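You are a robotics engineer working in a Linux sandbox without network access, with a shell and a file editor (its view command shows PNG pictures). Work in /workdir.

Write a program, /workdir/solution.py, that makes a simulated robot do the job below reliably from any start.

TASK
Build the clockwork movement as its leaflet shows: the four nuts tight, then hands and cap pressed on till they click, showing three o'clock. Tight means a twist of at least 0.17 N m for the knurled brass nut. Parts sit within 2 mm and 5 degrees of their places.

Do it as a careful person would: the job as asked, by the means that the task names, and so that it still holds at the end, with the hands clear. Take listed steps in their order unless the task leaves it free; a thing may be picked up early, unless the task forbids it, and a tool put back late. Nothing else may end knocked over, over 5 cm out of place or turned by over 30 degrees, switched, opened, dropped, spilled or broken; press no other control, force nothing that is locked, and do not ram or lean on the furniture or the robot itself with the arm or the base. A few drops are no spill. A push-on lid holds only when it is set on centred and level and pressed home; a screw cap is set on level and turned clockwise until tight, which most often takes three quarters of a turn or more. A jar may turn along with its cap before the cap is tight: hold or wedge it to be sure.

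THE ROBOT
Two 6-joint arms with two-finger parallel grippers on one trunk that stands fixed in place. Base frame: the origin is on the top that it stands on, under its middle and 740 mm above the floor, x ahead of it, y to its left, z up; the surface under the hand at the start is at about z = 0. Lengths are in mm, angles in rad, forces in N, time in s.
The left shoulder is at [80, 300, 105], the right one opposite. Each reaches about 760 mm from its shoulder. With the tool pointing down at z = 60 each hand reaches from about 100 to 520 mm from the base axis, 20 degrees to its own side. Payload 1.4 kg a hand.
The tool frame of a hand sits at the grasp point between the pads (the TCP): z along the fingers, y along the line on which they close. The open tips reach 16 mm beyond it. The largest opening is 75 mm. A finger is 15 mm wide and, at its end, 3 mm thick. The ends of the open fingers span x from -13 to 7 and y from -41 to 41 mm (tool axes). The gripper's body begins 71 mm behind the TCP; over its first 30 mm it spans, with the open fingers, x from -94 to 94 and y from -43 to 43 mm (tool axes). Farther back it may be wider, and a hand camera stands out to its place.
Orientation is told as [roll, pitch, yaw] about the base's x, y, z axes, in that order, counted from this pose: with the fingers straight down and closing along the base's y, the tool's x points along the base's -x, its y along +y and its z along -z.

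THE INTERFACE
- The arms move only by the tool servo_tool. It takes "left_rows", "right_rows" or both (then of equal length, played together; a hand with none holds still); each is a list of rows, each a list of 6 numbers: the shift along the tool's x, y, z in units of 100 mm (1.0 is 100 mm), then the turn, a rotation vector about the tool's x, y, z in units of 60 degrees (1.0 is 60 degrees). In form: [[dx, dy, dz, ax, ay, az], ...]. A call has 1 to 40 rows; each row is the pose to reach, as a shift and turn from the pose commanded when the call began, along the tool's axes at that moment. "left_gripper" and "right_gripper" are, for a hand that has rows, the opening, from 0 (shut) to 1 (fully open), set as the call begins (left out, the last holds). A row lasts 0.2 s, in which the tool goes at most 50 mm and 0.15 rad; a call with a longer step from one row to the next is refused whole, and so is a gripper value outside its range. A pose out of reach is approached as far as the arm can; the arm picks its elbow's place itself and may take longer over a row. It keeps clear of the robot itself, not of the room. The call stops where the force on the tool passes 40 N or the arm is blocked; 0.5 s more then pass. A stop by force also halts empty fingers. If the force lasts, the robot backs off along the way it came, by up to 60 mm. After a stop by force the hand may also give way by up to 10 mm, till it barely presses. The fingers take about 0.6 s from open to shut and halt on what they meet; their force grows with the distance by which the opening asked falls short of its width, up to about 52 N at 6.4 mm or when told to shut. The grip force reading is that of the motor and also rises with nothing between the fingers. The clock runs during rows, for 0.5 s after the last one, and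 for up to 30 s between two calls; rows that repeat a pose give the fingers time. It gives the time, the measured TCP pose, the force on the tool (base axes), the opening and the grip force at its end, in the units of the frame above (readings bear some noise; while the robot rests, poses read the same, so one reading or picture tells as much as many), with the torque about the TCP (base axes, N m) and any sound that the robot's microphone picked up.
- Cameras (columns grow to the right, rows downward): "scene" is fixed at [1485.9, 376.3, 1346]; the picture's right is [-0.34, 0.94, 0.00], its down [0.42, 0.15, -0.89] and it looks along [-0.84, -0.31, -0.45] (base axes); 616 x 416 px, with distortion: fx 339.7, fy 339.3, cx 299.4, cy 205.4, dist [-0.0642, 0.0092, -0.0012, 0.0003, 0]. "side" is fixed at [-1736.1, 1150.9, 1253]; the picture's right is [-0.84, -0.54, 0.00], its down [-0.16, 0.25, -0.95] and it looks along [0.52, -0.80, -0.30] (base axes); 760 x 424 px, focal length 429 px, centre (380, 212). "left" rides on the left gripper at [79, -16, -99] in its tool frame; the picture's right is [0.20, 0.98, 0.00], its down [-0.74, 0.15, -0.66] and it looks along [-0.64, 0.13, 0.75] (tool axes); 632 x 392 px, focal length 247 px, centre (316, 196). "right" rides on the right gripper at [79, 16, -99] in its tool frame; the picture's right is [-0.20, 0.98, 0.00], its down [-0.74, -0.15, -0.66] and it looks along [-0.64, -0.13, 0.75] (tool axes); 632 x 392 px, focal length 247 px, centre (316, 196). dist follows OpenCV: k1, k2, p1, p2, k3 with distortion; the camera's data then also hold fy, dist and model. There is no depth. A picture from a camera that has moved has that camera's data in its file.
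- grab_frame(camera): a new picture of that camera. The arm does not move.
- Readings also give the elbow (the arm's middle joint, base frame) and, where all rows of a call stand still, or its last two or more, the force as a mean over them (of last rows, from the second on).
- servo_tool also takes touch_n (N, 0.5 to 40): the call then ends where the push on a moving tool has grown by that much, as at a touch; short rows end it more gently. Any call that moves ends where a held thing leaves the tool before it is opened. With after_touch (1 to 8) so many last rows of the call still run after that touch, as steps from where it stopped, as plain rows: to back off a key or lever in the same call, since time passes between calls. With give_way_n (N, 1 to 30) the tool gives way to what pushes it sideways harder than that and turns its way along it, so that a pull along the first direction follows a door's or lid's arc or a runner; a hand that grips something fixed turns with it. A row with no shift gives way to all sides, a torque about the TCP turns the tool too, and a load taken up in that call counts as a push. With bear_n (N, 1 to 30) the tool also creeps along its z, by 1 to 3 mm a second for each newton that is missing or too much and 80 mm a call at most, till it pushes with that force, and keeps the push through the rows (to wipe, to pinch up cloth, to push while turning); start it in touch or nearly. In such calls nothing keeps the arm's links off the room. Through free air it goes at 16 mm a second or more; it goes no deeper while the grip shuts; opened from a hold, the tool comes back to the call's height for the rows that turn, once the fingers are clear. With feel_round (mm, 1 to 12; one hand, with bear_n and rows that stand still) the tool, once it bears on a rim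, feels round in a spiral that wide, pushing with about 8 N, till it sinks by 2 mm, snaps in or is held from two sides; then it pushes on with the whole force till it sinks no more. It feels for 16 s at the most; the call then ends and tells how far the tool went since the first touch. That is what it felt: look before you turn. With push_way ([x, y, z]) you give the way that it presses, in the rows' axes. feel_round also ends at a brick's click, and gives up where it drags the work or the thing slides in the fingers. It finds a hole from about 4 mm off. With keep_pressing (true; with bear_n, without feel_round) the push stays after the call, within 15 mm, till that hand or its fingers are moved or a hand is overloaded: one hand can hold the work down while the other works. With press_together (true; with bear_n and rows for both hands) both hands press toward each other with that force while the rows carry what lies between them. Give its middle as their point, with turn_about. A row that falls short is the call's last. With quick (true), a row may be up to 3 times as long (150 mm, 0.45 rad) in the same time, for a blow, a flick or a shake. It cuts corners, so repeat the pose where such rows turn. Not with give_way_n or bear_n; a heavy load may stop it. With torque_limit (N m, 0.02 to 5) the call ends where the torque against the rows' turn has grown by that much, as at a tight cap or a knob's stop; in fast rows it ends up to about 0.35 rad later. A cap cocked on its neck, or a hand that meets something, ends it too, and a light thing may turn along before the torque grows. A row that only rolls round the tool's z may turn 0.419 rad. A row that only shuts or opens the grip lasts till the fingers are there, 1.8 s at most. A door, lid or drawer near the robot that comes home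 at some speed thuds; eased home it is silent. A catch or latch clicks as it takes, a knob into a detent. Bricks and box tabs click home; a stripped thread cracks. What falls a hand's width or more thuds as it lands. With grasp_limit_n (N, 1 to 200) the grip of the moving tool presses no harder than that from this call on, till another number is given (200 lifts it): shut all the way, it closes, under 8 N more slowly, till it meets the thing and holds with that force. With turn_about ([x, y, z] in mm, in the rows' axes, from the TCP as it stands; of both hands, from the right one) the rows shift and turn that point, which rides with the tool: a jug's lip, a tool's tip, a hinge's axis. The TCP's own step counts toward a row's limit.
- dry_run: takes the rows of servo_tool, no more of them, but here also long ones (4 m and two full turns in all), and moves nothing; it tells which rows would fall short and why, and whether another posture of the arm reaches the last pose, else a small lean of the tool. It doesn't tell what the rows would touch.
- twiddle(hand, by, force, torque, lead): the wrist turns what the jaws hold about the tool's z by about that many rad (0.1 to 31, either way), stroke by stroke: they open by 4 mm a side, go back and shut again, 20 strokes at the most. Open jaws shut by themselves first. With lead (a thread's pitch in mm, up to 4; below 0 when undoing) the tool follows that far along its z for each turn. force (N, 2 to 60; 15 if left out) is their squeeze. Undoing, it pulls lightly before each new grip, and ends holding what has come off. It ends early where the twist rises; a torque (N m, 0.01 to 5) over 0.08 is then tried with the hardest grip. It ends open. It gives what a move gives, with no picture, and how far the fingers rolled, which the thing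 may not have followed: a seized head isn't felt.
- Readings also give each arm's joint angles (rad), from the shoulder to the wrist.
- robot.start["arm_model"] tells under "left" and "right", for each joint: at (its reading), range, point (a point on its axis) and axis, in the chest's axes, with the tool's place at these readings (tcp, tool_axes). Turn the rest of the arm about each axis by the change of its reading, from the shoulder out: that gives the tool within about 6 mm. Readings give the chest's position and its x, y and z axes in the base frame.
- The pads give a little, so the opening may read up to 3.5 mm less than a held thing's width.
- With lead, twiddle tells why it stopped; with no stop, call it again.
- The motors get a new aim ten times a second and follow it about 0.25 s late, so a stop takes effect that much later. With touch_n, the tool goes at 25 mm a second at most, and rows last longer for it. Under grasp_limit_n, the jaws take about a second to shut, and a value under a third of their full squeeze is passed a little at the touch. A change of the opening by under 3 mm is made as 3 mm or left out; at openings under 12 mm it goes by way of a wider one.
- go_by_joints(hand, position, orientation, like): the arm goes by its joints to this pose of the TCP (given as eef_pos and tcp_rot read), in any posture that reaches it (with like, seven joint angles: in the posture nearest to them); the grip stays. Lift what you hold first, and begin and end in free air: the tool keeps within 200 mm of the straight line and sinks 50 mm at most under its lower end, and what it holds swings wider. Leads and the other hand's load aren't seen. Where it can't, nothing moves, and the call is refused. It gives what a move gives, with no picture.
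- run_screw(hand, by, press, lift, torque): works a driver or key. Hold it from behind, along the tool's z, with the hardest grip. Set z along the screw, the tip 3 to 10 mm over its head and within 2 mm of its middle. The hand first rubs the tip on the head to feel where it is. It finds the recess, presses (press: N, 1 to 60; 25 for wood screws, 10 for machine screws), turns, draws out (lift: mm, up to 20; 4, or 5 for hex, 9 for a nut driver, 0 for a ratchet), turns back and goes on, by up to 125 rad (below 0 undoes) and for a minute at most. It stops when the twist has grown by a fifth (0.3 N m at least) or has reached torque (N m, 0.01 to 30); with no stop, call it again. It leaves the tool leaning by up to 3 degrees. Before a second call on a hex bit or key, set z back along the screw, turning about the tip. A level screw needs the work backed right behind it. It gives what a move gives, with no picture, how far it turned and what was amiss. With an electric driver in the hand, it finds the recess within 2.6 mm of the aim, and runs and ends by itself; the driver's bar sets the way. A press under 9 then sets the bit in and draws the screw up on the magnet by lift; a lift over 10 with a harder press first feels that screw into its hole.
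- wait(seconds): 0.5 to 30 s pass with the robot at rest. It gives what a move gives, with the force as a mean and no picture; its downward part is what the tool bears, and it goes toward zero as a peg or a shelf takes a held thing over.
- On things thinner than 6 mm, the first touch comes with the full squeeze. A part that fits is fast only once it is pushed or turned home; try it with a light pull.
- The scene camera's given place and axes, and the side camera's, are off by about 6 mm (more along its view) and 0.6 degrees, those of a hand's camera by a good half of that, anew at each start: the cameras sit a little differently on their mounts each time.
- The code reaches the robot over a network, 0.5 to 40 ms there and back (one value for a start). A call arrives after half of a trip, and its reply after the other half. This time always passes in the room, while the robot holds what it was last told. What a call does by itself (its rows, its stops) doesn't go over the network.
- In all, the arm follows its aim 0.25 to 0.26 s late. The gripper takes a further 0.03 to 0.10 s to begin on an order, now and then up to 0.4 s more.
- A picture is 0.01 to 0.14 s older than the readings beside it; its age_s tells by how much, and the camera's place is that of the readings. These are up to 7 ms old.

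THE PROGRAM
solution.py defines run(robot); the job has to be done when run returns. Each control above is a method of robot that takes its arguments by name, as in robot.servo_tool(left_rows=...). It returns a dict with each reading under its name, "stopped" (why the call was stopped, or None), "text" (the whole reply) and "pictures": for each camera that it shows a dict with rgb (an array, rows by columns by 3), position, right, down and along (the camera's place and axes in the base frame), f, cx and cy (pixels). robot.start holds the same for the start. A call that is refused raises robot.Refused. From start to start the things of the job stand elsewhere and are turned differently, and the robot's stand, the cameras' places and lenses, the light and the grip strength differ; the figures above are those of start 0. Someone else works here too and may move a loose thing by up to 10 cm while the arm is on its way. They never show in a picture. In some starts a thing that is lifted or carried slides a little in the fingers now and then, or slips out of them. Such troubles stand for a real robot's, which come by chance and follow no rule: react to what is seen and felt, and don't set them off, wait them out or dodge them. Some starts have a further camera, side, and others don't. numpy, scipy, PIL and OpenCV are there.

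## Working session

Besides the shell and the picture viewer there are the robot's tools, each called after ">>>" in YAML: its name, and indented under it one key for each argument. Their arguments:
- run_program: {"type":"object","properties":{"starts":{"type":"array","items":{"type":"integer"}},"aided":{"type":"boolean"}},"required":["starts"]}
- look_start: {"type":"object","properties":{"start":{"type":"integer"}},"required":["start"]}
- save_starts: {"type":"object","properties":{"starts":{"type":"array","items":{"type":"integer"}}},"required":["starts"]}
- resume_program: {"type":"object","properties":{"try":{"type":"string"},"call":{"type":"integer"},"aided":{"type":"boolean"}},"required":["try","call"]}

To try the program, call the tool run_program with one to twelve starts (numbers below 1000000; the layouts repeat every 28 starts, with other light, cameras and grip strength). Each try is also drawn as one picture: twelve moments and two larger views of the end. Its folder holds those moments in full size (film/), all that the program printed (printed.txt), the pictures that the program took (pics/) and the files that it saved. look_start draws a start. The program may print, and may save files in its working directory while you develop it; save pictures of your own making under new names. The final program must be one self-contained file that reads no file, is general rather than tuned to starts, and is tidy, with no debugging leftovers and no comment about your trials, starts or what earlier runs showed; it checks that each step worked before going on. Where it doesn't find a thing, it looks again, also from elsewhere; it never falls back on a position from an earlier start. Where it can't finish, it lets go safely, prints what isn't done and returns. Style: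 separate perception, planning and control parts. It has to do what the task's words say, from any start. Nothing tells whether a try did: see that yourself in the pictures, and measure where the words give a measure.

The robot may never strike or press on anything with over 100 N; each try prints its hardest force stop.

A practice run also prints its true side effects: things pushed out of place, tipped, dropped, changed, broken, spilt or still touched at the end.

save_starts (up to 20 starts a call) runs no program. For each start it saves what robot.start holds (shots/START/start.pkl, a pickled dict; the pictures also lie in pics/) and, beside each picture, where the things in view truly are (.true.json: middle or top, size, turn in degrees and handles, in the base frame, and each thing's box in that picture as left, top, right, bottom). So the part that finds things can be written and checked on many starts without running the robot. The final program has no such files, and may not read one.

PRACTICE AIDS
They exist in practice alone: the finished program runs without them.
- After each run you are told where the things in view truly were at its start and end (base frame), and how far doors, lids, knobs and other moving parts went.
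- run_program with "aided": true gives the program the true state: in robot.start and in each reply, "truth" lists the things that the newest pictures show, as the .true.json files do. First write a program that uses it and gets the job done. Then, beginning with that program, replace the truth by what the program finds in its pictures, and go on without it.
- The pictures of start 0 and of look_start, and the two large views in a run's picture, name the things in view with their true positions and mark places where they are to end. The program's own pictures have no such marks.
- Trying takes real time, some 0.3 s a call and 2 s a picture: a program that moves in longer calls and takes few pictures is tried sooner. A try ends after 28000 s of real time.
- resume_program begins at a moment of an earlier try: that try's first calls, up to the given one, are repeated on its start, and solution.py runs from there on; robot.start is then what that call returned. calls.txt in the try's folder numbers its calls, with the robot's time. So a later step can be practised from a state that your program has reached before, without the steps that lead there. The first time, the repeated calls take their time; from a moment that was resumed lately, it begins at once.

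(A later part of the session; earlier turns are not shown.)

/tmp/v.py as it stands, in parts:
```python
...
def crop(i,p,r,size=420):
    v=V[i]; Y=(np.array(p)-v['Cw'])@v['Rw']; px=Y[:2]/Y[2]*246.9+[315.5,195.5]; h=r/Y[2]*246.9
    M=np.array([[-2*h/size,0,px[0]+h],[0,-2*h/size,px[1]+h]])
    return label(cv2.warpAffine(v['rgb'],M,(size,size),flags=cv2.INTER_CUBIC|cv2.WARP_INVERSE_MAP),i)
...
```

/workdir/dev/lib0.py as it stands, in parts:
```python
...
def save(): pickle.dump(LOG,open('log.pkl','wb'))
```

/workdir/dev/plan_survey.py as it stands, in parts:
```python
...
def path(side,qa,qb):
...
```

View /workdir/dev/nuts_043.png

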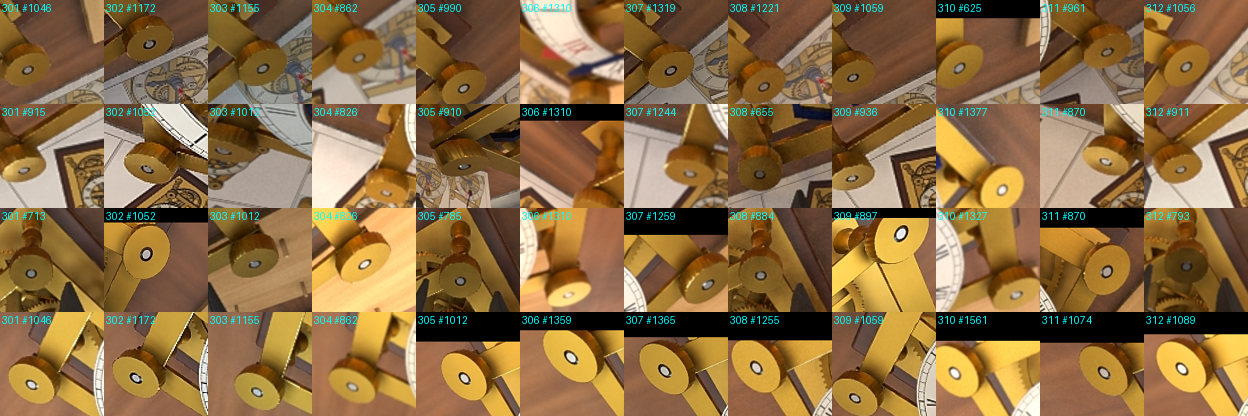

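>>> run_program:
  starts: [313,314,315,316,317,318,319,320]

```text
start 313: the program ran to its end; ended at 1427 s after 1001 calls; force stops 0; side effects: none; picture: runs/044_start313/film.png
truly, at the start (base frame, mm): clock back plate middle [286.0, 105.0, 59.0], turned -89.0 degrees; great wheel middle [215.0, 319.0, 37.0], turned -81.0 degrees; minute wheel middle [304.0, 380.0, 37.0], turned -81.0 degrees; small wheel middle [318.0, 287.0, 37.0], turned -81.0 degrees; escape wheel middle [389.0, 391.0, 37.0], turned -81.0 degrees; blue steel anchor middle [402.0, 302.0, 37.0], turned -81.0 degrees; clock front plate middle [332.0, -252.0, 21.0], turned -87.0 degrees; clock dial middle [385.0, -72.0, 6.0], turned -81.0 degrees; plate rest middle [332.0, -252.0, 7.0], turned -87.0 degrees; peg board middle [299.0, 332.0, 15.0], turned -81.0 degrees; wick pin middle [411.0, 487.0, 66.0], turned -90.0 degrees; wick pin block middle [410.0, 510.0, 20.0], turned 0.0 degrees; wick pin middle [412.0, 535.0, 66.0], turned -90.0 degrees; wooden wick bridge middle [260.0, 490.0, 9.0], turned -4.0 degrees; clockwork leaflet middle [574.0, 95.0, 133.0], turned -90.0 degrees; candle mould foot middle [265.0, 635.0, 13.0], turned -90.0 degrees
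truly, at the end (base frame, mm): clock back plate middle [287.0, 105.0, 59.0], turned -89.0 degrees; great wheel middle [238.0, 105.0, 50.0], turned -149.0 degrees; minute wheel middle [287.0, 105.0, 50.0], turned -161.0 degrees; small wheel middle [314.0, 133.0, 50.0], turned -179.0 degrees; escape wheel middle [335.0, 105.0, 50.0], turned -90.0 degrees; blue steel anchor middle [358.0, 106.0, 50.0], turned -89.0 degrees; clock front plate middle [287.0, 105.0, 85.0], turned -89.0 degrees; clock dial middle [292.0, 106.0, 88.0], turned -90.0 degrees; knurled brass nut middle [366.0, 158.0, 88.0], turned 5.0 degrees; knurled brass nut middle [367.0, 54.0, 88.0], turned -29.0 degrees; knurled brass nut middle [206.0, 156.0, 89.0], turned -62.0 degrees; knurled brass nut middle [207.0, 52.0, 88.0], turned 153.0 degrees; short hour hand middle [287.0, 89.0, 97.0], turned -88.0 degrees; long minute hand middle [312.0, 105.0, 106.0], turned -90.0 degrees; domed brass cap middle [287.0, 105.0, 117.0], turned 115.0 degrees; peg board middle [299.0, 332.0, 15.0], turned -81.0 degrees
dial: stopped in row 4 (left hand): the held thing left the tool; the commanded pose is now the measured one
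The movement is built.

start 314: the program ran to its end; ended at 1377 s after 1218 calls; force stops 0; side effects: none; picture: runs/044_start314/film.png
truly, at the start (base frame, mm): clock back plate middle [309.0, 106.0, 59.0], turned -84.0 degrees; great wheel middle [213.0, 342.0, 37.0], turned -86.0 degrees; minute wheel middle [306.0, 395.0, 37.0], turned -86.0 degrees; small wheel middle [312.0, 301.0, 37.0], turned -86.0 degrees; escape wheel middle [392.0, 399.0, 37.0], turned -86.0 degrees; blue steel anchor middle [397.0, 309.0, 37.0], turned -86.0 degrees; clock front plate middle [430.0, -269.0, 21.0], turned -84.0 degrees; clock dial middle [386.0, -75.0, 6.0], turned -80.0 degrees; plate rest middle [430.0, -269.0, 7.0], turned -84.0 degrees; peg board middle [297.0, 348.0, 15.0], turned -86.0 degrees; wick pin middle [411.0, 487.0, 66.0], turned -90.0 degrees; wick pin block middle [410.0, 510.0, 20.0], turned 0.0 degrees; wick pin middle [412.0, 535.0, 66.0], turned -90.0 degrees; wooden wick bridge middle [260.0, 490.0, 9.0], turned -4.0 degrees; clockwork leaflet middle [574.0, 95.0, 133.0], turned -90.0 degrees; candle mould foot middle [265.0, 635.0, 13.0], turned -90.0 degrees
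truly, at the end (base frame, mm): clock back plate middle [309.0, 106.0, 59.0], turned -84.0 degrees; great wheel middle [261.0, 101.0, 50.0], turned -145.0 degrees; minute wheel middle [309.0, 106.0, 50.0], turned -156.0 degrees; small wheel middle [334.0, 136.0, 50.0], turned -82.0 degrees; escape wheel middle [356.0, 111.0, 50.0], turned -84.0 degrees; blue steel anchor middle [380.0, 113.0, 50.0], turned -84.0 degrees; clock front plate middle [309.0, 106.0, 85.0], turned -84.0 degrees; clock dial middle [314.0, 106.0, 88.0], turned -84.0 degrees; knurled brass nut middle [234.0, 47.0, 88.0], turned 51.0 degrees; knurled brass nut middle [383.0, 166.0, 89.0], turned -39.0 degrees; knurled brass nut middle [394.0, 62.0, 88.0], turned 19.0 degrees; short hour hand middle [311.0, 90.0, 97.0], turned -83.0 degrees; long minute hand middle [334.0, 107.0, 106.0], turned -87.0 degrees; domed brass cap middle [309.0, 106.0, 117.0], turned -40.0 degrees; peg board middle [297.0, 348.0, 15.0], turned -86.0 degrees; wooden wick bridge middle [260.0, 490.0, 9.0], turned -4.0 degrees
nut: it is not where it was
cap: it is not where it was
The movement is built.

start 315: the program ran to its end; ended at 1351 s after 1037 calls; force stops 0; side effects: none; picture: runs/044_start315/film.png
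truly, at the start (base frame, mm): clock back plate middle [309.0, 116.0, 59.0], turned -90.0 degrees; great wheel middle [225.0, 351.0, 37.0], turned -105.0 degrees; minute wheel middle [331.0, 372.0, 37.0], turned -105.0 degrees; small wheel middle [307.0, 281.0, 37.0], turned -105.0 degrees; escape wheel middle [413.0, 348.0, 37.0], turned -105.0 degrees; blue steel anchor middle [390.0, 261.0, 37.0], turned -105.0 degrees; clock front plate middle [428.0, -252.0, 21.0], turned -96.0 degrees; clock dial middle [387.0, -57.0, 6.0], turned -86.0 degrees; plate rest middle [428.0, -252.0, 7.0], turned -96.0 degrees; peg board middle [307.0, 329.0, 15.0], turned -105.0 degrees; wick pin middle [411.0, 487.0, 66.0], turned -90.0 degrees; wick pin block middle [410.0, 510.0, 20.0], turned 0.0 degrees; wick pin middle [412.0, 535.0, 66.0], turned -90.0 degrees; wooden wick bridge middle [260.0, 490.0, 9.0], turned -4.0 degrees; clockwork leaflet middle [574.0, 95.0, 133.0], turned -90.0 degrees; candle mould foot middle [265.0, 635.0, 13.0], turned -90.0 degrees
truly, at the end (base frame, mm): clock back plate middle [309.0, 116.0, 59.0], turned -90.0 degrees; great wheel middle [261.0, 116.0, 50.0], turned -150.0 degrees; minute wheel middle [310.0, 116.0, 50.0], turned -162.0 degrees; small wheel middle [337.0, 143.0, 50.0], turned -90.0 degrees; escape wheel middle [357.0, 116.0, 50.0], turned -91.0 degrees; blue steel anchor middle [381.0, 116.0, 50.0], turned -90.0 degrees; clock front plate middle [310.0, 116.0, 85.0], turned -90.0 degrees; clock dial middle [314.0, 116.0, 88.0], turned -89.0 degrees; knurled brass nut middle [389.0, 168.0, 88.0], turned 38.0 degrees; knurled brass nut middle [389.0, 64.0, 88.0], turned -87.0 degrees; knurled brass nut middle [229.0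, 64.0, 88.0], turned 86.0 degrees; short hour hand middle [309.0, 99.0, 97.0], turned -89.0 degrees; long minute hand middle [335.0, 116.0, 106.0], turned -91.0 degrees; domed brass cap middle [309.0, 116.0, 117.0], turned -32.0 degrees; peg board middle [307.0, 330.0, 15.0], turned -105.0 degrees; wick pin middle [411.0, 487.0, 66.0], turned -90.0 degrees
The movement is built.

start 316: the program ran to its end; ended at 1358 s after 1047 calls; force stops 0; side effects: none; picture: runs/044_start316/film.png
truly, at the start (base frame, mm): clock back plate middle [331.0, 100.0, 59.0], turned -90.0 degrees; great wheel middle [238.0, 297.0, 37.0], turned -87.0 degrees; minute wheel middle [332.0, 350.0, 37.0], turned -87.0 degrees; small wheel middle [337.0, 256.0, 37.0], turned -87.0 degrees; escape wheel middle [418.0, 352.0, 37.0], turned -87.0 degrees; blue steel anchor middle [422.0, 262.0, 37.0], turned -87.0 degrees; clock front plate middle [336.0, -269.0, 21.0], turned -77.0 degrees; clock dial middle [396.0, -93.0, 6.0], turned -82.0 degrees; peg board middle [322.0, 302.0, 15.0], turned -87.0 degrees; plate rest middle [336.0, -269.0, 7.0], turned -77.0 degrees; wick pin middle [411.0, 487.0, 66.0], turned -90.0 degrees; wick pin block middle [410.0, 510.0, 20.0], turned 0.0 degrees; wick pin middle [412.0, 535.0, 66.0], turned -90.0 degrees; wooden wick bridge middle [260.0, 490.0, 9.0], turned -4.0 degrees; clockwork leaflet middle [574.0, 95.0, 133.0], turned -90.0 degrees; candle mould foot middle [265.0, 635.0, 13.0], turned -90.0 degrees
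truly, at the end (base frame, mm): clock back plate middle [331.0, 101.0, 59.0], turned -90.0 degrees; great wheel middle [282.0, 101.0, 50.0], turned -150.0 degrees; minute wheel middle [330.0, 101.0, 50.0], turned -163.0 degrees; small wheel middle [359.0, 128.0, 50.0], turned -90.0 degrees; escape wheel middle [379.0, 101.0, 50.0], turned -91.0 degrees; blue steel anchor middle [402.0, 102.0, 50.0], turned -89.0 degrees; clock front plate middle [331.0, 100.0, 85.0], turned -90.0 degrees; clock dial middle [335.0, 101.0, 88.0], turned -90.0 degrees; knurled brass nut middle [250.0, 152.0, 89.0], turned -129.0 degrees; knurled brass nut middle [411.0, 49.0, 88.0], turned -79.0 degrees; knurled brass nut middle [410.0, 153.0, 89.0], turned 8.0 degrees; knurled brass nut middle [251.0, 48.0, 88.0], turned 56.0 degrees; short hour hand middle [331.0, 84.0, 97.0], turned -89.0 degrees; long minute hand middle [356.0, 100.0, 106.0], turned -91.0 degrees; domed brass cap middle [331.0, 101.0, 117.0], turned 136.0 degrees; wick pin middle [411.0, 487.0, 66.0], turned -90.0 degrees
minute wheel: it sticks on its way down
The movement is built.

start 317: the program ran to its end; ended at 1892 s after 1521 calls; force stops 0; side effects: none; picture: runs/044_start317/film.png
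truly, at the start (base frame, mm): clock back plate middle [331.0, 113.0, 59.0], turned -90.0 degrees; great wheel middle [217.0, 339.0, 37.0], turned -92.0 degrees; minute wheel middle [315.0, 383.0, 37.0], turned -92.0 degrees; small wheel middle [312.0, 289.0, 37.0], turned -92.0 degrees; escape wheel middle [401.0, 378.0, 37.0], turned -92.0 degrees; blue steel anchor middle [397.0, 288.0, 37.0], turned -92.0 degrees; clock front plate middle [395.0, -247.0, 21.0], turned -81.0 degrees; clock dial middle [381.0, -74.0, 6.0], turned -94.0 degrees; plate rest middle [395.0, -247.0, 7.0], turned -81.0 degrees; peg board middle [302.0, 336.0, 15.0], turned -92.0 degrees; wick pin middle [411.0, 487.0, 66.0], turned -90.0 degrees; wick pin block middle [410.0, 510.0, 20.0], turned 0.0 degrees; wick pin middle [412.0, 535.0, 66.0], turned -90.0 degrees; wooden wick bridge middle [260.0, 490.0, 9.0], turned -4.0 degrees; clockwork leaflet middle [574.0, 95.0, 133.0], turned -90.0 degrees; candle mould foot middle [265.0, 635.0, 13.0], turned -90.0 degrees
truly, at the end (base frame, mm): clock back plate middle [331.0, 113.0, 59.0], turned -90.0 degrees; great wheel middle [282.0, 113.0, 50.0], turned -91.0 degrees; minute wheel middle [331.0, 113.0, 50.0], turned -92.0 degrees; small wheel middle [359.0, 140.0, 50.0], turned 180.0 degrees; escape wheel middle [379.0, 112.0, 50.0], turned -91.0 degrees; blue steel anchor middle [403.0, 112.0, 50.0], turned -90.0 degrees; clock front plate middle [331.0, 113.0, 85.0], turned -90.0 degrees; clock dial middle [336.0, 113.0, 88.0], turned -90.0 degrees; knurled brass nut middle [411.0, 164.0, 89.0], turned 18.0 degrees; knurled brass nut middle [410.0, 60.0, 88.0], turned -100.0 degrees; knurled brass nut middle [251.0, 166.0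, 89.0], turned -56.0 degrees; knurled brass nut middle [250.0, 62.0, 88.0], turned -32.0 degrees; short hour hand middle [331.0, 96.0, 97.0], turned -91.0 degrees; long minute hand middle [356.0, 112.0, 106.0], turned -91.0 degrees; domed brass cap middle [331.0, 113.0, 117.0], turned -34.0 degrees; peg board middle [302.0, 337.0, 15.0], turned -92.0 degrees
minute wheel: stopped in row 6 (left hand): the held thing left the tool; the commanded pose is now the measured one
nut: stopped in row 7 (right hand): the held thing left the tool; the commanded pose is now the measured one
nut: it is not where it was
nut: stopped in row 7 (left hand): the held thing left the tool; the commanded pose is now the measured one
The movement is built.

start 318: the program ran to its end; ended at 1329 s after 959 calls; force stops 0; side effects: none; picture: runs/044_start318/film.png
truly, at the start (base frame, mm): clock back plate middle [293.0, 101.0, 59.0], turned -88.0 degrees; great wheel middle [229.0, 308.0, 37.0], turned -96.0 degrees; minute wheel middle [331.0, 344.0, 37.0], turned -96.0 degrees; small wheel middle [320.0, 251.0, 37.0], turned -96.0 degrees; escape wheel middle [416.0, 333.0, 37.0], turned -96.0 degrees; blue steel anchor middle [405.0, 243.0, 37.0], turned -96.0 degrees; clock front plate middle [358.0, -266.0, 21.0], turned -84.0 degrees; clock dial middle [384.0, -83.0, 6.0], turned -84.0 degrees; plate rest middle [358.0, -266.0, 7.0], turned -84.0 degrees; peg board middle [314.0, 299.0, 15.0], turned -96.0 degrees; wick pin middle [411.0, 487.0, 66.0], turned -90.0 degrees; wick pin block middle [410.0, 510.0, 20.0], turned 0.0 degrees; wick pin middle [412.0, 535.0, 66.0], turned -90.0 degrees; wooden wick bridge middle [260.0, 490.0, 9.0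], turned -4.0 degrees; clockwork leaflet middle [574.0, 95.0, 133.0], turned -90.0 degrees; candle mould foot middle [265.0, 635.0, 13.0], turned -90.0 degrees
truly, at the end (base frame, mm): clock back plate middle [293.0, 101.0, 59.0], turned -87.0 degrees; great wheel middle [245.0, 99.0, 50.0], turned -147.0 degrees; minute wheel middle [294.0, 102.0, 50.0], turned -160.0 degrees; small wheel middle [320.0, 130.0, 50.0], turned -88.0 degrees; escape wheel middle [341.0, 103.0, 50.0], turned -88.0 degrees; blue steel anchor middle [365.0, 104.0, 50.0], turned -87.0 degrees; clock front plate middle [294.0, 102.0, 85.0], turned -87.0 degrees; clock dial middle [298.0, 102.0, 88.0], turned -87.0 degrees; knurled brass nut middle [376.0, 53.0, 88.0], turned 112.0 degrees; knurled brass nut middle [371.0, 157.0, 89.0], turned -43.0 degrees; knurled brass nut middle [216.0, 46.0, 88.0], turned -51.0 degrees; short hour hand middle [294.0, 85.0, 97.0], turned -87.0 degrees; long minute hand middle [319.0, 103.0, 106.0], turned -86.0 degrees; domed brass cap middle [293.0, 101.0, 117.0], turned -110.0 degrees; wick pin middle [411.0, 487.0, 66.0], turned -90.0 degrees; wooden wick bridge middle [260.0, 490.0, 9.0], turned -4.0 degrees
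The movement is built.

start 319: the program ran to its end; ended at 1484 s after 1210 calls; force stops 1, the hardest at 40 N; side effects: none; picture: runs/044_start319/film.png
truly, at the start (base frame, mm): clock back plate middle [324.0, 102.0, 59.0], turned -83.0 degrees; great wheel middle [236.0, 306.0, 37.0], turned -89.0 degrees; minute wheel middle [332.0, 355.0, 37.0], turned -89.0 degrees; small wheel middle [334.0, 261.0, 37.0], turned -89.0 degrees; escape wheel middle [418.0, 355.0, 37.0], turned -89.0 degrees; blue steel anchor middle [420.0, 265.0, 37.0], turned -89.0 degrees; clock front plate middle [349.0, -272.0, 21.0], turned -96.0 degrees; clock dial middle [382.0, -78.0, 6.0], turned -89.0 degrees; plate rest middle [349.0, -272.0, 7.0], turned -96.0 degrees; peg board middle [321.0, 308.0, 15.0], turned -89.0 degrees; wick pin middle [411.0, 487.0, 66.0], turned -90.0 degrees; wick pin block middle [410.0, 510.0, 20.0], turned 0.0 degrees; wick pin middle [412.0, 535.0, 66.0], turned -90.0 degrees; wooden wick bridge middle [260.0, 490.0, 9.0], turned -4.0 degrees; clockwork leaflet middle [574.0, 95.0, 133.0], turned -90.0 degrees; candle mould foot middle [265.0, 635.0, 13.0], turned -90.0 degrees
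truly, at the end (base frame, mm): clock back plate middle [324.0, 102.0, 59.0], turned -83.0 degrees; great wheel middle [276.0, 96.0, 50.0], turned -143.0 degrees; minute wheel middle [324.0, 102.0, 50.0], turned -157.0 degrees; small wheel middle [348.0, 132.0, 50.0], turned 5.0 degrees; escape wheel middle [371.0, 108.0, 50.0], turned -85.0 degrees; blue steel anchor middle [395.0, 110.0, 50.0], turned -83.0 degrees; clock front plate middle [325.0, 102.0, 85.0], turned -83.0 degrees; clock dial middle [329.0, 103.0, 87.0], turned -83.0 degrees; knurled brass nut middle [398.0, 163.0, 88.0], turned -26.0 degrees; knurled brass nut middle [410.0, 60.0, 88.0], turned -36.0 degrees; knurled brass nut middle [251.0, 41.0, 88.0], turned -38.0 degrees; short hour hand middle [326.0, 86.0, 97.0], turned -82.0 degrees; long minute hand middle [350.0, 104.0, 106.0], turned -85.0 degrees; domed brass cap middle [324.0, 102.0, 117.0], turned -47.0 degrees; wooden wick bridge middle [260.0, 490.0, 9.0], turned -4.0 degrees; wick pin middle [411.0, 487.0, 66.0], turned -90.0 degrees
small wheel: stopped in row 14 (left hand): the held thing left the tool; the commanded pose is now the measured one
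minute hand: stopped in row 1 (left hand): the force on the tool passed its limit at 40 N (the readings are from after the stop); the commanded pose is now the measured one
The movement is built.

start 320: the program ran to its end; ended at 1454 s after 810 calls; force stops 0; side effects: none; picture: runs/044_start320/film.png
truly, at the start (base frame, mm): clock back plate middle [378.0, 61.0, 59.0], turned -92.0 degrees; great wheel middle [217.0, 302.0, 37.0], turned -102.0 degrees; minute wheel middle [322.0, 329.0, 37.0], turned -102.0 degrees; small wheel middle [303.0, 237.0, 37.0], turned -102.0 degrees; escape wheel middle [406.0, 310.0, 37.0], turned -102.0 degrees; blue steel anchor middle [387.0, 221.0, 37.0], turned -102.0 degrees; clock front plate middle [448.0, -302.0, 21.0], turned -91.0 degrees; clock dial middle [439.0, -116.0, 6.0], turned -85.0 degrees; plate rest middle [448.0, -302.0, 7.0], turned -91.0 degrees; peg board middle [301.0, 285.0, 15.0], turned -102.0 degrees; wick pin middle [461.0, 437.0, 66.0], turned -90.0 degrees; wooden wick bridge middle [310.0, 440.0, 9.0], turned -4.0 degrees; wick pin block middle [460.0, 460.0, 20.0], turned 0.0 degrees; wick pin middle [462.0, 485.0, 66.0], turned -90.0 degrees; candle mould foot middle [315.0, 585.0, 13.0], turned -90.0 degrees; clockwork leaflet middle [624.0, 45.0, 133.0], turned -90.0 degrees
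truly, at the end (base frame, mm): clock back plate middle [378.0, 61.0, 59.0], turned -92.0 degrees; great wheel middle [330.0, 62.0, 50.0], turned -153.0 degrees; minute wheel middle [378.0, 60.0, 50.0], turned -164.0 degrees; small wheel middle [407.0, 87.0, 50.0], turned 177.0 degrees; escape wheel middle [426.0, 60.0, 50.0], turned -143.0 degrees; blue steel anchor middle [449.0, 58.0, 50.0], turned -91.0 degrees; clock front plate middle [379.0, 61.0, 85.0], turned -92.0 degrees; clock dial middle [383.0, 61.0, 88.0], turned -92.0 degrees; knurled brass nut middle [457.0, 6.0, 88.0], turned -102.0 degrees; knurled brass nut middle [460.0, 110.0, 89.0], turned -30.0 degrees; knurled brass nut middle [297.0, 11.0, 88.0], turned -26.0 degrees; short hour hand middle [378.0, 44.0, 97.0], turned -92.0 degrees; long minute hand middle [404.0, 59.0, 106.0], turned -93.0 degrees; domed brass cap middle [378.0, 61.0, 117.0], turned -18.0 degrees; wooden wick bridge middle [310.0, 440.0, 9.0], turned -4.0 degrees; peg board middle [300.0, 286.0, 15.0], turned -102.0 degrees
The movement is built.
```

```bash
cd /workdir/runs; cat > /workdir/dev/ends2.py <<'P'
import sys,glob,os
from PIL import Image,ImageDraw
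run=sys.argv[1]
ds=sorted(glob.glob(f'/workdir/runs/{run}_start*'))
nuts=Image.open(f'/workdir/dev/nuts_{run}.png')
sheet=Image.new('RGB',(300*4,230*((len(ds)+3)//4)+nuts.height))
for k,d in enumerate(ds):
    ps=sorted(glob.glob(d+'/pics/*.png'),key=lambda p:int(os.path.basename(p).split('_')[0]))
    im=Image.open(ps[-1]).convert('RGB').crop((166,0,466,230)); ImageDraw.Draw(im).text((4,216),os.path.basename(d),fill=(0,255,255))
    sheet.paste(im,(300*(k%4),230*(k//4)))
sheet.paste(nuts,(0,sheet.height-nuts.height))
sheet.save(f'/workdir/dev/check_{run}.png')
P
python /workdir/dev/nuts.py 044 '{"313":[287,105,-89],"314":[309,106,-84],"315":[309,116,-90],"316":[331,101,-90],"317":[331,113,-90],"318":[293,101,-87],"319":[324,102,-83],"320":[378,61,-92]}'; python /workdir/dev/ends2.py 044; grep -n -v "servo_tool$\|grab_frame$\|dry_run$" 044_start319/calls.txt | cut -c1-200 | head
```

```text
(no output)
```

View /workdir/dev/check_044.png

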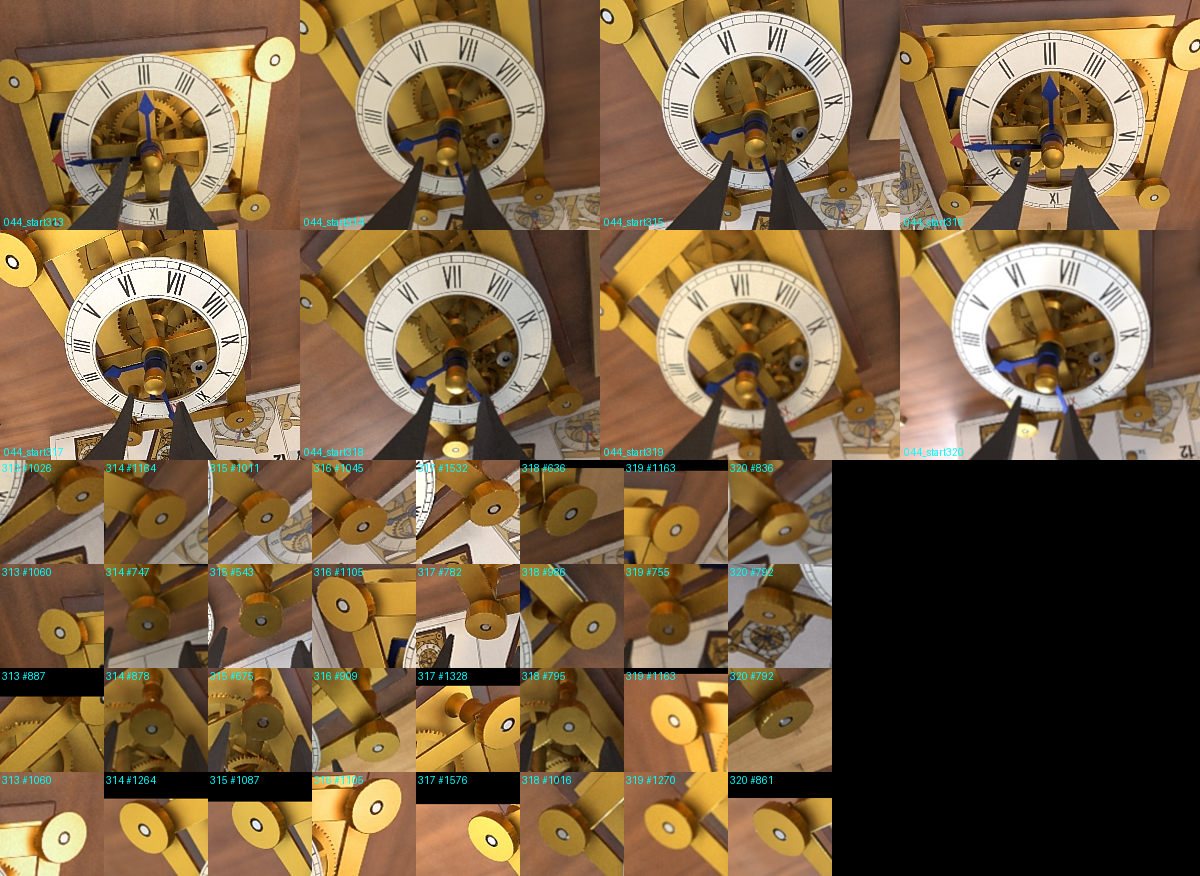

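>>> run_program:
  starts: [321,322,323,324,325,326,327,328]

```text
start 321: the program ran to its end; ended at 1356 s after 1143 calls; force stops 0; side effects: none; picture: runs/045_start321/film.png
truly, at the start (base frame, mm): clock back plate middle [295.0, 90.0, 59.0], turned -90.0 degrees; great wheel middle [229.0, 290.0, 37.0], turned -82.0 degrees; minute wheel middle [318.0, 351.0, 37.0], turned -82.0 degrees; small wheel middle [332.0, 258.0, 37.0], turned -82.0 degrees; escape wheel middle [404.0, 361.0, 37.0], turned -82.0 degrees; blue steel anchor middle [416.0, 272.0, 37.0], turned -82.0 degrees; clock front plate middle [372.0, -250.0, 21.0], turned -85.0 degrees; clock dial middle [390.0, -79.0, 6.0], turned -79.0 degrees; plate rest middle [372.0, -250.0, 7.0], turned -85.0 degrees; peg board middle [313.0, 302.0, 15.0], turned -82.0 degrees; wick pin middle [411.0, 487.0, 66.0], turned -90.0 degrees; wick pin block middle [410.0, 510.0, 20.0], turned 0.0 degrees; wick pin middle [412.0, 535.0, 66.0], turned -90.0 degrees; wooden wick bridge middle [260.0, 490.0, 9.0], turned -4.0 degrees; clockwork leaflet middle [574.0, 95.0, 133.0], turned -90.0 degrees; candle mould foot middle [265.0, 635.0, 13.0], turned -90.0 degrees
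truly, at the end (base frame, mm): clock back plate middle [295.0, 90.0, 59.0], turned -90.0 degrees; great wheel middle [247.0, 90.0, 50.0], turned -150.0 degrees; minute wheel middle [295.0, 90.0, 50.0], turned -162.0 degrees; small wheel middle [323.0, 118.0, 50.0], turned -90.0 degrees; escape wheel middle [344.0, 91.0, 50.0], turned -90.0 degrees; blue steel anchor middle [367.0, 91.0, 50.0], turned -89.0 degrees; clock front plate middle [295.0, 90.0, 85.0], turned -89.0 degrees; clock dial middle [300.0, 90.0, 88.0], turned -90.0 degrees; knurled brass nut middle [375.0, 143.0, 88.0], turned -31.0 degrees; knurled brass nut middle [375.0, 39.0, 88.0], turned 23.0 degrees; knurled brass nut middle [215.0, 38.0, 88.0], turned 9.0 degrees; short hour hand middle [295.0, 74.0, 97.0], turned -91.0 degrees; long minute hand middle [321.0, 91.0, 106.0], turned -90.0 degrees; domed brass cap middle [295.0, 90.0, 117.0], turned -29.0 degrees; wooden wick bridge middle [260.0, 490.0, 9.0], turned -4.0 degrees; wick pin middle [411.0, 487.0, 66.0], turned -90.0 degrees
The movement is built.

start 322: the program ran to its end; ended at 1635 s after 1233 calls; force stops 0; side effects: none; picture: runs/045_start322/film.png
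truly, at the start (base frame, mm): clock back plate middle [293.0, 112.0, 59.0], turned -85.0 degrees; great wheel middle [231.0, 313.0, 37.0], turned -87.0 degrees; minute wheel middle [325.0, 365.0, 37.0], turned -87.0 degrees; small wheel middle [330.0, 271.0, 37.0], turned -87.0 degrees; escape wheel middle [411.0, 368.0, 37.0], turned -87.0 degrees; blue steel anchor middle [415.0, 279.0, 37.0], turned -87.0 degrees; clock front plate middle [427.0, -256.0, 21.0], turned -111.0 degrees; clock dial middle [383.0, -68.0, 6.0], turned -81.0 degrees; plate rest middle [427.0, -256.0, 7.0], turned -111.0 degrees; peg board middle [316.0, 318.0, 15.0], turned -87.0 degrees; wick pin middle [411.0, 487.0, 66.0], turned -90.0 degrees; wick pin block middle [410.0, 510.0, 20.0], turned 0.0 degrees; wick pin middle [412.0, 535.0, 66.0], turned -90.0 degrees; wooden wick bridge middle [260.0, 490.0, 9.0], turned -4.0 degrees; clockwork leaflet middle [574.0, 95.0, 133.0], turned -90.0 degrees; candle mould foot middle [265.0, 635.0, 13.0], turned -90.0 degrees
truly, at the end (base frame, mm): clock back plate middle [293.0, 113.0, 59.0], turned -85.0 degrees; great wheel middle [245.0, 108.0, 50.0], turned -144.0 degrees; minute wheel middle [293.0, 113.0, 50.0], turned -157.0 degrees; small wheel middle [318.0, 143.0, 50.0], turned -84.0 degrees; escape wheel middle [341.0, 117.0, 50.0], turned -86.0 degrees; blue steel anchor middle [364.0, 119.0, 50.0], turned -84.0 degrees; clock front plate middle [294.0, 113.0, 85.0], turned -85.0 degrees; clock dial middle [298.0, 113.0, 87.0], turned -84.0 degrees; knurled brass nut middle [368.0, 172.0, 88.0], turned -92.0 degrees; knurled brass nut middle [378.0, 68.0, 88.0], turned -87.0 degrees; knurled brass nut middle [218.0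, 53.0, 88.0], turned -141.0 degrees; short hour hand middle [295.0, 96.0, 97.0], turned -83.0 degrees; long minute hand middle [318.0, 115.0, 106.0], turned -85.0 degrees; domed brass cap middle [293.0, 113.0, 117.0], turned -19.0 degrees; peg board middle [315.0, 318.0, 15.0], turned -87.0 degrees; wick pin middle [411.0, 487.0, 66.0], turned -90.0 degrees
small wheel: stopped in row 4 (left hand): the held thing left the tool; the commanded pose is now the measured one
small wheel: stopped in row 6 (left hand): the held thing left the tool; the commanded pose is now the measured one
small wheel: stopped in row 7 (left hand): the held thing left the tool; the commanded pose is now the measured one
The movement is built.

start 323: the program ran to its end; ended at 1311 s after 1126 calls; force stops 0; side effects: none; picture: runs/045_start323/film.png
truly, at the start (base frame, mm): clock back plate middle [332.0, 114.0, 59.0], turned -92.0 degrees; great wheel middle [269.0, 309.0, 37.0], turned -89.0 degrees; minute wheel middle [365.0, 358.0, 37.0], turned -89.0 degrees; small wheel middle [367.0, 264.0, 37.0], turned -89.0 degrees; escape wheel middle [451.0, 357.0, 37.0], turned -89.0 degrees; blue steel anchor middle [452.0, 267.0, 37.0], turned -89.0 degrees; clock front plate middle [456.0, -257.0, 21.0], turned -87.0 degrees; clock dial middle [431.0, -77.0, 6.0], turned -82.0 degrees; peg board middle [354.0, 310.0, 15.0], turned -89.0 degrees; plate rest middle [456.0, -257.0, 7.0], turned -87.0 degrees; wick pin middle [461.0, 487.0, 66.0], turned -90.0 degrees; wooden wick bridge middle [310.0, 490.0, 9.0], turned -4.0 degrees; wick pin block middle [460.0, 510.0, 20.0], turned 0.0 degrees; wick pin middle [462.0, 535.0, 66.0], turned -90.0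 degrees; clockwork leaflet middle [624.0, 95.0, 133.0], turned -90.0 degrees; candle mould foot middle [315.0, 635.0, 13.0], turned -90.0 degrees
truly, at the end (base frame, mm): clock back plate middle [332.0, 114.0, 59.0], turned -92.0 degrees; great wheel middle [283.0, 116.0, 50.0], turned -152.0 degrees; minute wheel middle [332.0, 114.0, 50.0], turned -165.0 degrees; small wheel middle [360.0, 141.0, 50.0], turned -2.0 degrees; escape wheel middle [380.0, 113.0, 50.0], turned -92.0 degrees; blue steel anchor middle [403.0, 112.0, 50.0], turned -92.0 degrees; clock front plate middle [332.0, 115.0, 85.0], turned -92.0 degrees; clock dial middle [337.0, 114.0, 87.0], turned -93.0 degrees; knurled brass nut middle [414.0, 163.0, 89.0], turned 173.0 degrees; knurled brass nut middle [410.0, 59.0, 88.0], turned -90.0 degrees; knurled brass nut middle [250.0, 66.0, 88.0], turned -66.0 degrees; short hour hand middle [331.0, 98.0, 97.0], turned -91.0 degrees; long minute hand middle [357.0, 113.0, 106.0], turned -94.0 degrees; domed brass cap middle [332.0, 114.0, 117.0], turned -12.0 degrees; wooden wick bridge middle [310.0, 490.0, 9.0], turned -4.0 degrees; peg board middle [354.0, 311.0, 15.0], turned -89.0 degrees
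The movement is built.

start 324: the program ran to its end; ended at 1321 s after 1061 calls; force stops 0; side effects: none; picture: runs/045_start324/film.png
truly, at the start (base frame, mm): clock back plate middle [312.0, 108.0, 59.0], turned -88.0 degrees; great wheel middle [216.0, 323.0, 37.0], turned -83.0 degrees; minute wheel middle [307.0, 381.0, 37.0], turned -83.0 degrees; small wheel middle [318.0, 288.0, 37.0], turned -83.0 degrees; escape wheel middle [393.0, 389.0, 37.0], turned -83.0 degrees; blue steel anchor middle [402.0, 300.0, 37.0], turned -83.0 degrees; clock front plate middle [407.0, -248.0, 21.0], turned -88.0 degrees; clock dial middle [377.0, -78.0, 6.0], turned -83.0 degrees; plate rest middle [407.0, -248.0, 7.0], turned -88.0 degrees; peg board middle [300.0, 333.0, 15.0], turned -83.0 degrees; wick pin middle [411.0, 487.0, 66.0], turned -90.0 degrees; wick pin block middle [410.0, 510.0, 20.0], turned 0.0 degrees; wick pin middle [412.0, 535.0, 66.0], turned -90.0 degrees; wooden wick bridge middle [260.0, 490.0, 9.0], turned -4.0 degrees; clockwork leaflet middle [574.0, 95.0, 133.0], turned -90.0 degrees; candle mould foot middle [265.0, 635.0, 13.0], turned -90.0 degrees
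truly, at the end (base frame, mm): clock back plate middle [312.0, 109.0, 59.0], turned -88.0 degrees; great wheel middle [264.0, 107.0, 50.0], turned -148.0 degrees; minute wheel middle [312.0, 109.0, 50.0], turned -161.0 degrees; small wheel middle [339.0, 137.0, 50.0], turned -89.0 degrees; escape wheel middle [360.0, 111.0, 50.0], turned -87.0 degrees; blue steel anchor middle [384.0, 111.0, 50.0], turned -87.0 degrees; clock front plate middle [313.0, 109.0, 85.0], turned -88.0 degrees; clock dial middle [318.0, 109.0, 87.0], turned -87.0 degrees; knurled brass nut middle [394.0, 60.0, 88.0], turned 139.0 degrees; knurled brass nut middle [390.0, 164.0, 88.0], turned -99.0 degrees; knurled brass nut middle [234.0, 54.0, 88.0], turned -179.0 degrees; short hour hand middle [313.0, 93.0, 97.0], turned -87.0 degrees; long minute hand middle [338.0, 110.0, 106.0], turned -89.0 degrees; domed brass cap middle [312.0, 109.0, 117.0], turned -38.0 degrees; peg board middle [300.0, 334.0, 15.0], turned -83.0 degrees; wooden wick bridge middle [260.0, 490.0, 9.0], turned -4.0 degrees
The movement is built.

start 325: the program ran to its end; ended at 1262 s after 982 calls; force stops 0; side effects: none; picture: runs/045_start325/film.png
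truly, at the start (base frame, mm): clock back plate middle [340.0, 105.0, 59.0], turned -84.0 degrees; great wheel middle [235.0, 347.0, 37.0], turned -89.0 degrees; minute wheel middle [331.0, 396.0, 37.0], turned -89.0 degrees; small wheel middle [333.0, 302.0, 37.0], turned -89.0 degrees; escape wheel middle [417.0, 396.0, 37.0], turned -89.0 degrees; blue steel anchor middle [418.0, 306.0, 37.0], turned -89.0 degrees; clock front plate middle [390.0, -257.0, 21.0], turned -108.0 degrees; clock dial middle [388.0, -86.0, 6.0], turned -83.0 degrees; plate rest middle [390.0, -257.0, 7.0], turned -108.0 degrees; peg board middle [320.0, 349.0, 15.0], turned -89.0 degrees; wick pin middle [411.0, 487.0, 66.0], turned -90.0 degrees; wick pin block middle [410.0, 510.0, 20.0], turned 0.0 degrees; wick pin middle [412.0, 535.0, 66.0], turned -90.0 degrees; wooden wick bridge middle [260.0, 490.0, 9.0], turned -4.0 degrees; clockwork leaflet middle [574.0, 95.0, 133.0], turned -90.0 degrees; candle mould foot middle [265.0, 635.0, 13.0], turned -90.0 degrees
truly, at the end (base frame, mm): clock back plate middle [340.0, 105.0, 59.0], turned -84.0 degrees; great wheel middle [291.0, 100.0, 50.0], turned -144.0 degrees; minute wheel middle [340.0, 105.0, 50.0], turned -156.0 degrees; small wheel middle [365.0, 136.0, 50.0], turned -83.0 degrees; escape wheel middle [387.0, 111.0, 50.0], turned -84.0 degrees; blue steel anchor middle [411.0, 113.0, 50.0], turned -83.0 degrees; clock front plate middle [340.0, 106.0, 85.0], turned -84.0 degrees; clock dial middle [344.0, 106.0, 88.0], turned -84.0 degrees; knurled brass nut middle [413.0, 166.0, 88.0], turned -110.0 degrees; knurled brass nut middle [254.0, 148.0, 89.0], turned -50.0 degrees; knurled brass nut middle [425.0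, 62.0, 88.0], turned -45.0 degrees; knurled brass nut middle [266.0, 45.0, 88.0], turned 2.0 degrees; short hour hand middle [342.0, 89.0, 97.0], turned -82.0 degrees; long minute hand middle [365.0, 108.0, 106.0], turned -84.0 degrees; domed brass cap middle [340.0, 105.0, 117.0], turned -87.0 degrees; peg board middle [319.0, 349.0, 15.0], turned -89.0 degrees
The movement is built.

start 326: the program ran to its end; ended at 1322 s after 1180 calls; force stops 0; side effects: none; picture: runs/045_start326/film.png
truly, at the start (base frame, mm): clock back plate middle [291.0, 105.0, 59.0], turned -82.0 degrees; great wheel middle [218.0, 331.0, 37.0], turned -86.0 degrees; minute wheel middle [312.0, 384.0, 37.0], turned -86.0 degrees; small wheel middle [318.0, 290.0, 37.0], turned -86.0 degrees; escape wheel middle [398.0, 387.0, 37.0], turned -86.0 degrees; blue steel anchor middle [403.0, 297.0, 37.0], turned -86.0 degrees; clock front plate middle [430.0, -263.0, 21.0], turned -65.0 degrees; clock dial middle [379.0, -82.0, 6.0], turned -86.0 degrees; plate rest middle [430.0, -263.0, 7.0], turned -65.0 degrees; peg board middle [303.0, 336.0, 15.0], turned -86.0 degrees; wick pin middle [411.0, 487.0, 66.0], turned -90.0 degrees; wick pin block middle [410.0, 510.0, 20.0], turned 0.0 degrees; wick pin middle [412.0, 535.0, 66.0], turned -90.0 degrees; wooden wick bridge middle [260.0, 490.0, 9.0], turned -4.0 degrees; clockwork leaflet middle [574.0, 95.0, 133.0], turned -90.0 degrees; candle mould foot middle [265.0, 635.0, 13.0], turned -90.0 degrees
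truly, at the end (base frame, mm): clock back plate middle [291.0, 105.0, 59.0], turned -82.0 degrees; great wheel middle [243.0, 98.0, 50.0], turned -142.0 degrees; minute wheel middle [291.0, 104.0, 50.0], turned -155.0 degrees; small wheel middle [315.0, 136.0, 50.0], turned -81.0 degrees; escape wheel middle [338.0, 111.0, 50.0], turned -83.0 degrees; blue steel anchor middle [362.0, 115.0, 50.0], turned -82.0 degrees; clock front plate middle [291.0, 105.0, 85.0], turned -81.0 degrees; clock dial middle [295.0, 105.0, 88.0], turned -81.0 degrees; knurled brass nut middle [363.0, 167.0, 89.0], turned 16.0 degrees; knurled brass nut middle [219.0, 42.0, 88.0], turned 1.0 degrees; short hour hand middle [293.0, 88.0, 97.0], turned -82.0 degrees; long minute hand middle [316.0, 108.0, 106.0], turned -82.0 degrees; domed brass cap middle [291.0, 105.0, 117.0], turned -115.0 degrees; peg board middle [303.0, 336.0, 15.0], turned -86.0 degrees; wooden wick bridge middle [260.0, 490.0, 9.0], turned -4.0 degrees; wick pin middle [411.0, 487.0, 66.0], turned -90.0 degrees
The movement is built.

start 327: the program ran to its end; ended at 1370 s after 1061 calls; force stops 0; side effects: none; picture: runs/045_start327/film.png
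truly, at the start (base frame, mm): clock back plate middle [326.0, 59.0, 59.0], turned -94.0 degrees; great wheel middle [261.0, 266.0, 37.0], turned -91.0 degrees; minute wheel middle [359.0, 312.0, 37.0], turned -91.0 degrees; small wheel middle [358.0, 218.0, 37.0], turned -91.0 degrees; escape wheel middle [445.0, 309.0, 37.0], turned -91.0 degrees; blue steel anchor middle [443.0, 219.0, 37.0], turned -91.0 degrees; clock front plate middle [405.0, -310.0, 21.0], turned -65.0 degrees; clock dial middle [444.0, -129.0, 6.0], turned -78.0 degrees; plate rest middle [405.0, -310.0, 7.0], turned -65.0 degrees; peg board middle [346.0, 265.0, 15.0], turned -91.0 degrees; wick pin middle [461.0, 437.0, 66.0], turned -90.0 degrees; wooden wick bridge middle [310.0, 440.0, 9.0], turned -4.0 degrees; wick pin block middle [460.0, 460.0, 20.0], turned 0.0 degrees; wick pin middle [462.0, 485.0, 66.0], turned -90.0 degrees; candle mould foot middle [315.0, 585.0, 13.0], turned -90.0 degrees; clockwork leaflet middle [624.0, 45.0, 133.0], turned -90.0 degrees
truly, at the end (base frame, mm): clock back plate middle [326.0, 59.0, 59.0], turned -94.0 degrees; great wheel middle [277.0, 62.0, 50.0], turned -155.0 degrees; minute wheel middle [326.0, 59.0, 50.0], turned -167.0 degrees; small wheel middle [356.0, 85.0, 50.0], turned -94.0 degrees; escape wheel middle [374.0, 56.0, 50.0], turned -95.0 degrees; blue steel anchor middle [397.0, 55.0, 50.0], turned -93.0 degrees; clock front plate middle [326.0, 60.0, 85.0], turned -94.0 degrees; clock dial middle [331.0, 59.0, 88.0], turned -94.0 degrees; knurled brass nut middle [409.0, 106.0, 89.0], turned -165.0 degrees; knurled brass nut middle [402.0, 2.0, 88.0], turned 10.0 degrees; knurled brass nut middle [243.0, 13.0, 88.0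], turned 51.0 degrees; short hour hand middle [324.0, 43.0, 97.0], turned -95.0 degrees; long minute hand middle [351.0, 57.0, 106.0], turned -95.0 degrees; domed brass cap middle [326.0, 59.0, 117.0], turned -49.0 degrees; wooden wick bridge middle [310.0, 440.0, 9.0], turned -4.0 degrees; wick pin middle [461.0, 437.0, 66.0], turned -90.0 degrees
The movement is built.

start 328: the program ran to its end; ended at 1309 s after 1112 calls; force stops 0; side effects: none; picture: runs/045_start328/film.png
truly, at the start (base frame, mm): clock back plate middle [341.0, 105.0, 59.0], turned -85.0 degrees; great wheel middle [185.0, 318.0, 37.0], turned -81.0 degrees; minute wheel middle [273.0, 379.0, 37.0], turned -81.0 degrees; small wheel middle [288.0, 286.0, 37.0], turned -81.0 degrees; escape wheel middle [359.0, 390.0, 37.0], turned -81.0 degrees; blue steel anchor middle [372.0, 301.0, 37.0], turned -81.0 degrees; clock front plate middle [397.0, -259.0, 21.0], turned -102.0 degrees; clock dial middle [384.0, -82.0, 6.0], turned -74.0 degrees; knurled brass nut middle [111.0, -40.0, 7.0], turned -60.0 degrees; knurled brass nut middle [148.0, -171.0, 7.0], turned -76.0 degrees; knurled brass nut middle [254.0, -250.0, 7.0], turned -90.0 degrees; knurled brass nut middle [119.0, -232.0, 7.0], turned -84.0 degrees; short hour hand middle [268.0, -126.0, 5.0], turned -62.0 degrees; long minute hand middle [214.0, -45.0, 4.0], turned -72.0 degrees; domed brass cap middle [86.0, 55.0, 6.0], turned -85.0 degrees; plate rest middle [397.0, -259.0, 7.0], turned -102.0 degrees
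truly, at the end (base frame, mm): clock back plate middle [341.0, 105.0, 59.0], turned -85.0 degrees; great wheel middle [293.0, 100.0, 50.0], turned -85.0 degrees; minute wheel middle [341.0, 105.0, 50.0], turned -158.0 degrees; small wheel middle [366.0, 134.0, 50.0], turned 5.0 degrees; escape wheel middle [389.0, 109.0, 50.0], turned -85.0 degrees; blue steel anchor middle [412.0, 112.0, 50.0], turned -84.0 degrees; clock front plate middle [342.0, 105.0, 85.0], turned -85.0 degrees; clock dial middle [346.0, 106.0, 88.0], turned -85.0 degrees; knurled brass nut middle [416.0, 164.0, 89.0], turned 24.0 degrees; knurled brass nut middle [426.0, 61.0, 88.0], turned -80.0 degrees; knurled brass nut middle [257.0, 149.0, 89.0], turned 88.0 degrees; knurled brass nut middle [266.0, 46.0, 88.0], turned -151.0 degrees; short hour hand middle [343.0, 89.0, 97.0], turned -85.0 degrees; long minute hand middle [367.0, 108.0, 106.0], turned -84.0 degrees; domed brass cap middle [341.0, 105.0, 117.0], turned -79.0 degrees; peg board middle [269.0, 331.0, 15.0], turned -81.0 degrees
The movement is built.
```

```bash
cd /workdir/runs; python /workdir/dev/nuts.py 045 '{"321":[295,90,-90],"322":[293,113,-85],"323":[332,114,-92],"324":[312,109,-88],"325":[340,105,-84],"326":[291,105,-82],"327":[326,59,-94],"328":[341,105,-85]}'; python /workdir/dev/ends2.py 045; cmp /workdir/solution.py /workdir/dev/final_v1.py && cmp /workdir/solution.py 045_start328/solution.py && echo same; echo "slip-outs:"; grep -c "left the tool" 04[345]_start*/printed.txt | grep -v ":0"; cat 04[345]_start*/printed.txt | grep -c "left the tool"; cat 04[345]_start*/printed.txt | cut -d: -f2 | sed 's/row [0-9]* (.*//' | sort | uniq -c; grep -n "open(\|np.load\|pickle\|imread\|import os" /workdir/solution.py
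```

```text
same
slip-outs:
043_start303/printed.txt:2
043_start307/printed.txt:3
043_start308/printed.txt:1
043_start310/printed.txt:2
044_start313/printed.txt:1
044_start317/printed.txt:3
044_start319/printed.txt:1
045_start322/printed.txt:3
16
      9  it is not where it was
      2  it sticks on its way down
      1  left hand out of reach, approached as far as the arm can
      2  something is in the fingers' way
     17  stopped in 
      1  the arm cannot get down to it
      2  the arm cannot get there
     28 The movement is built.
```

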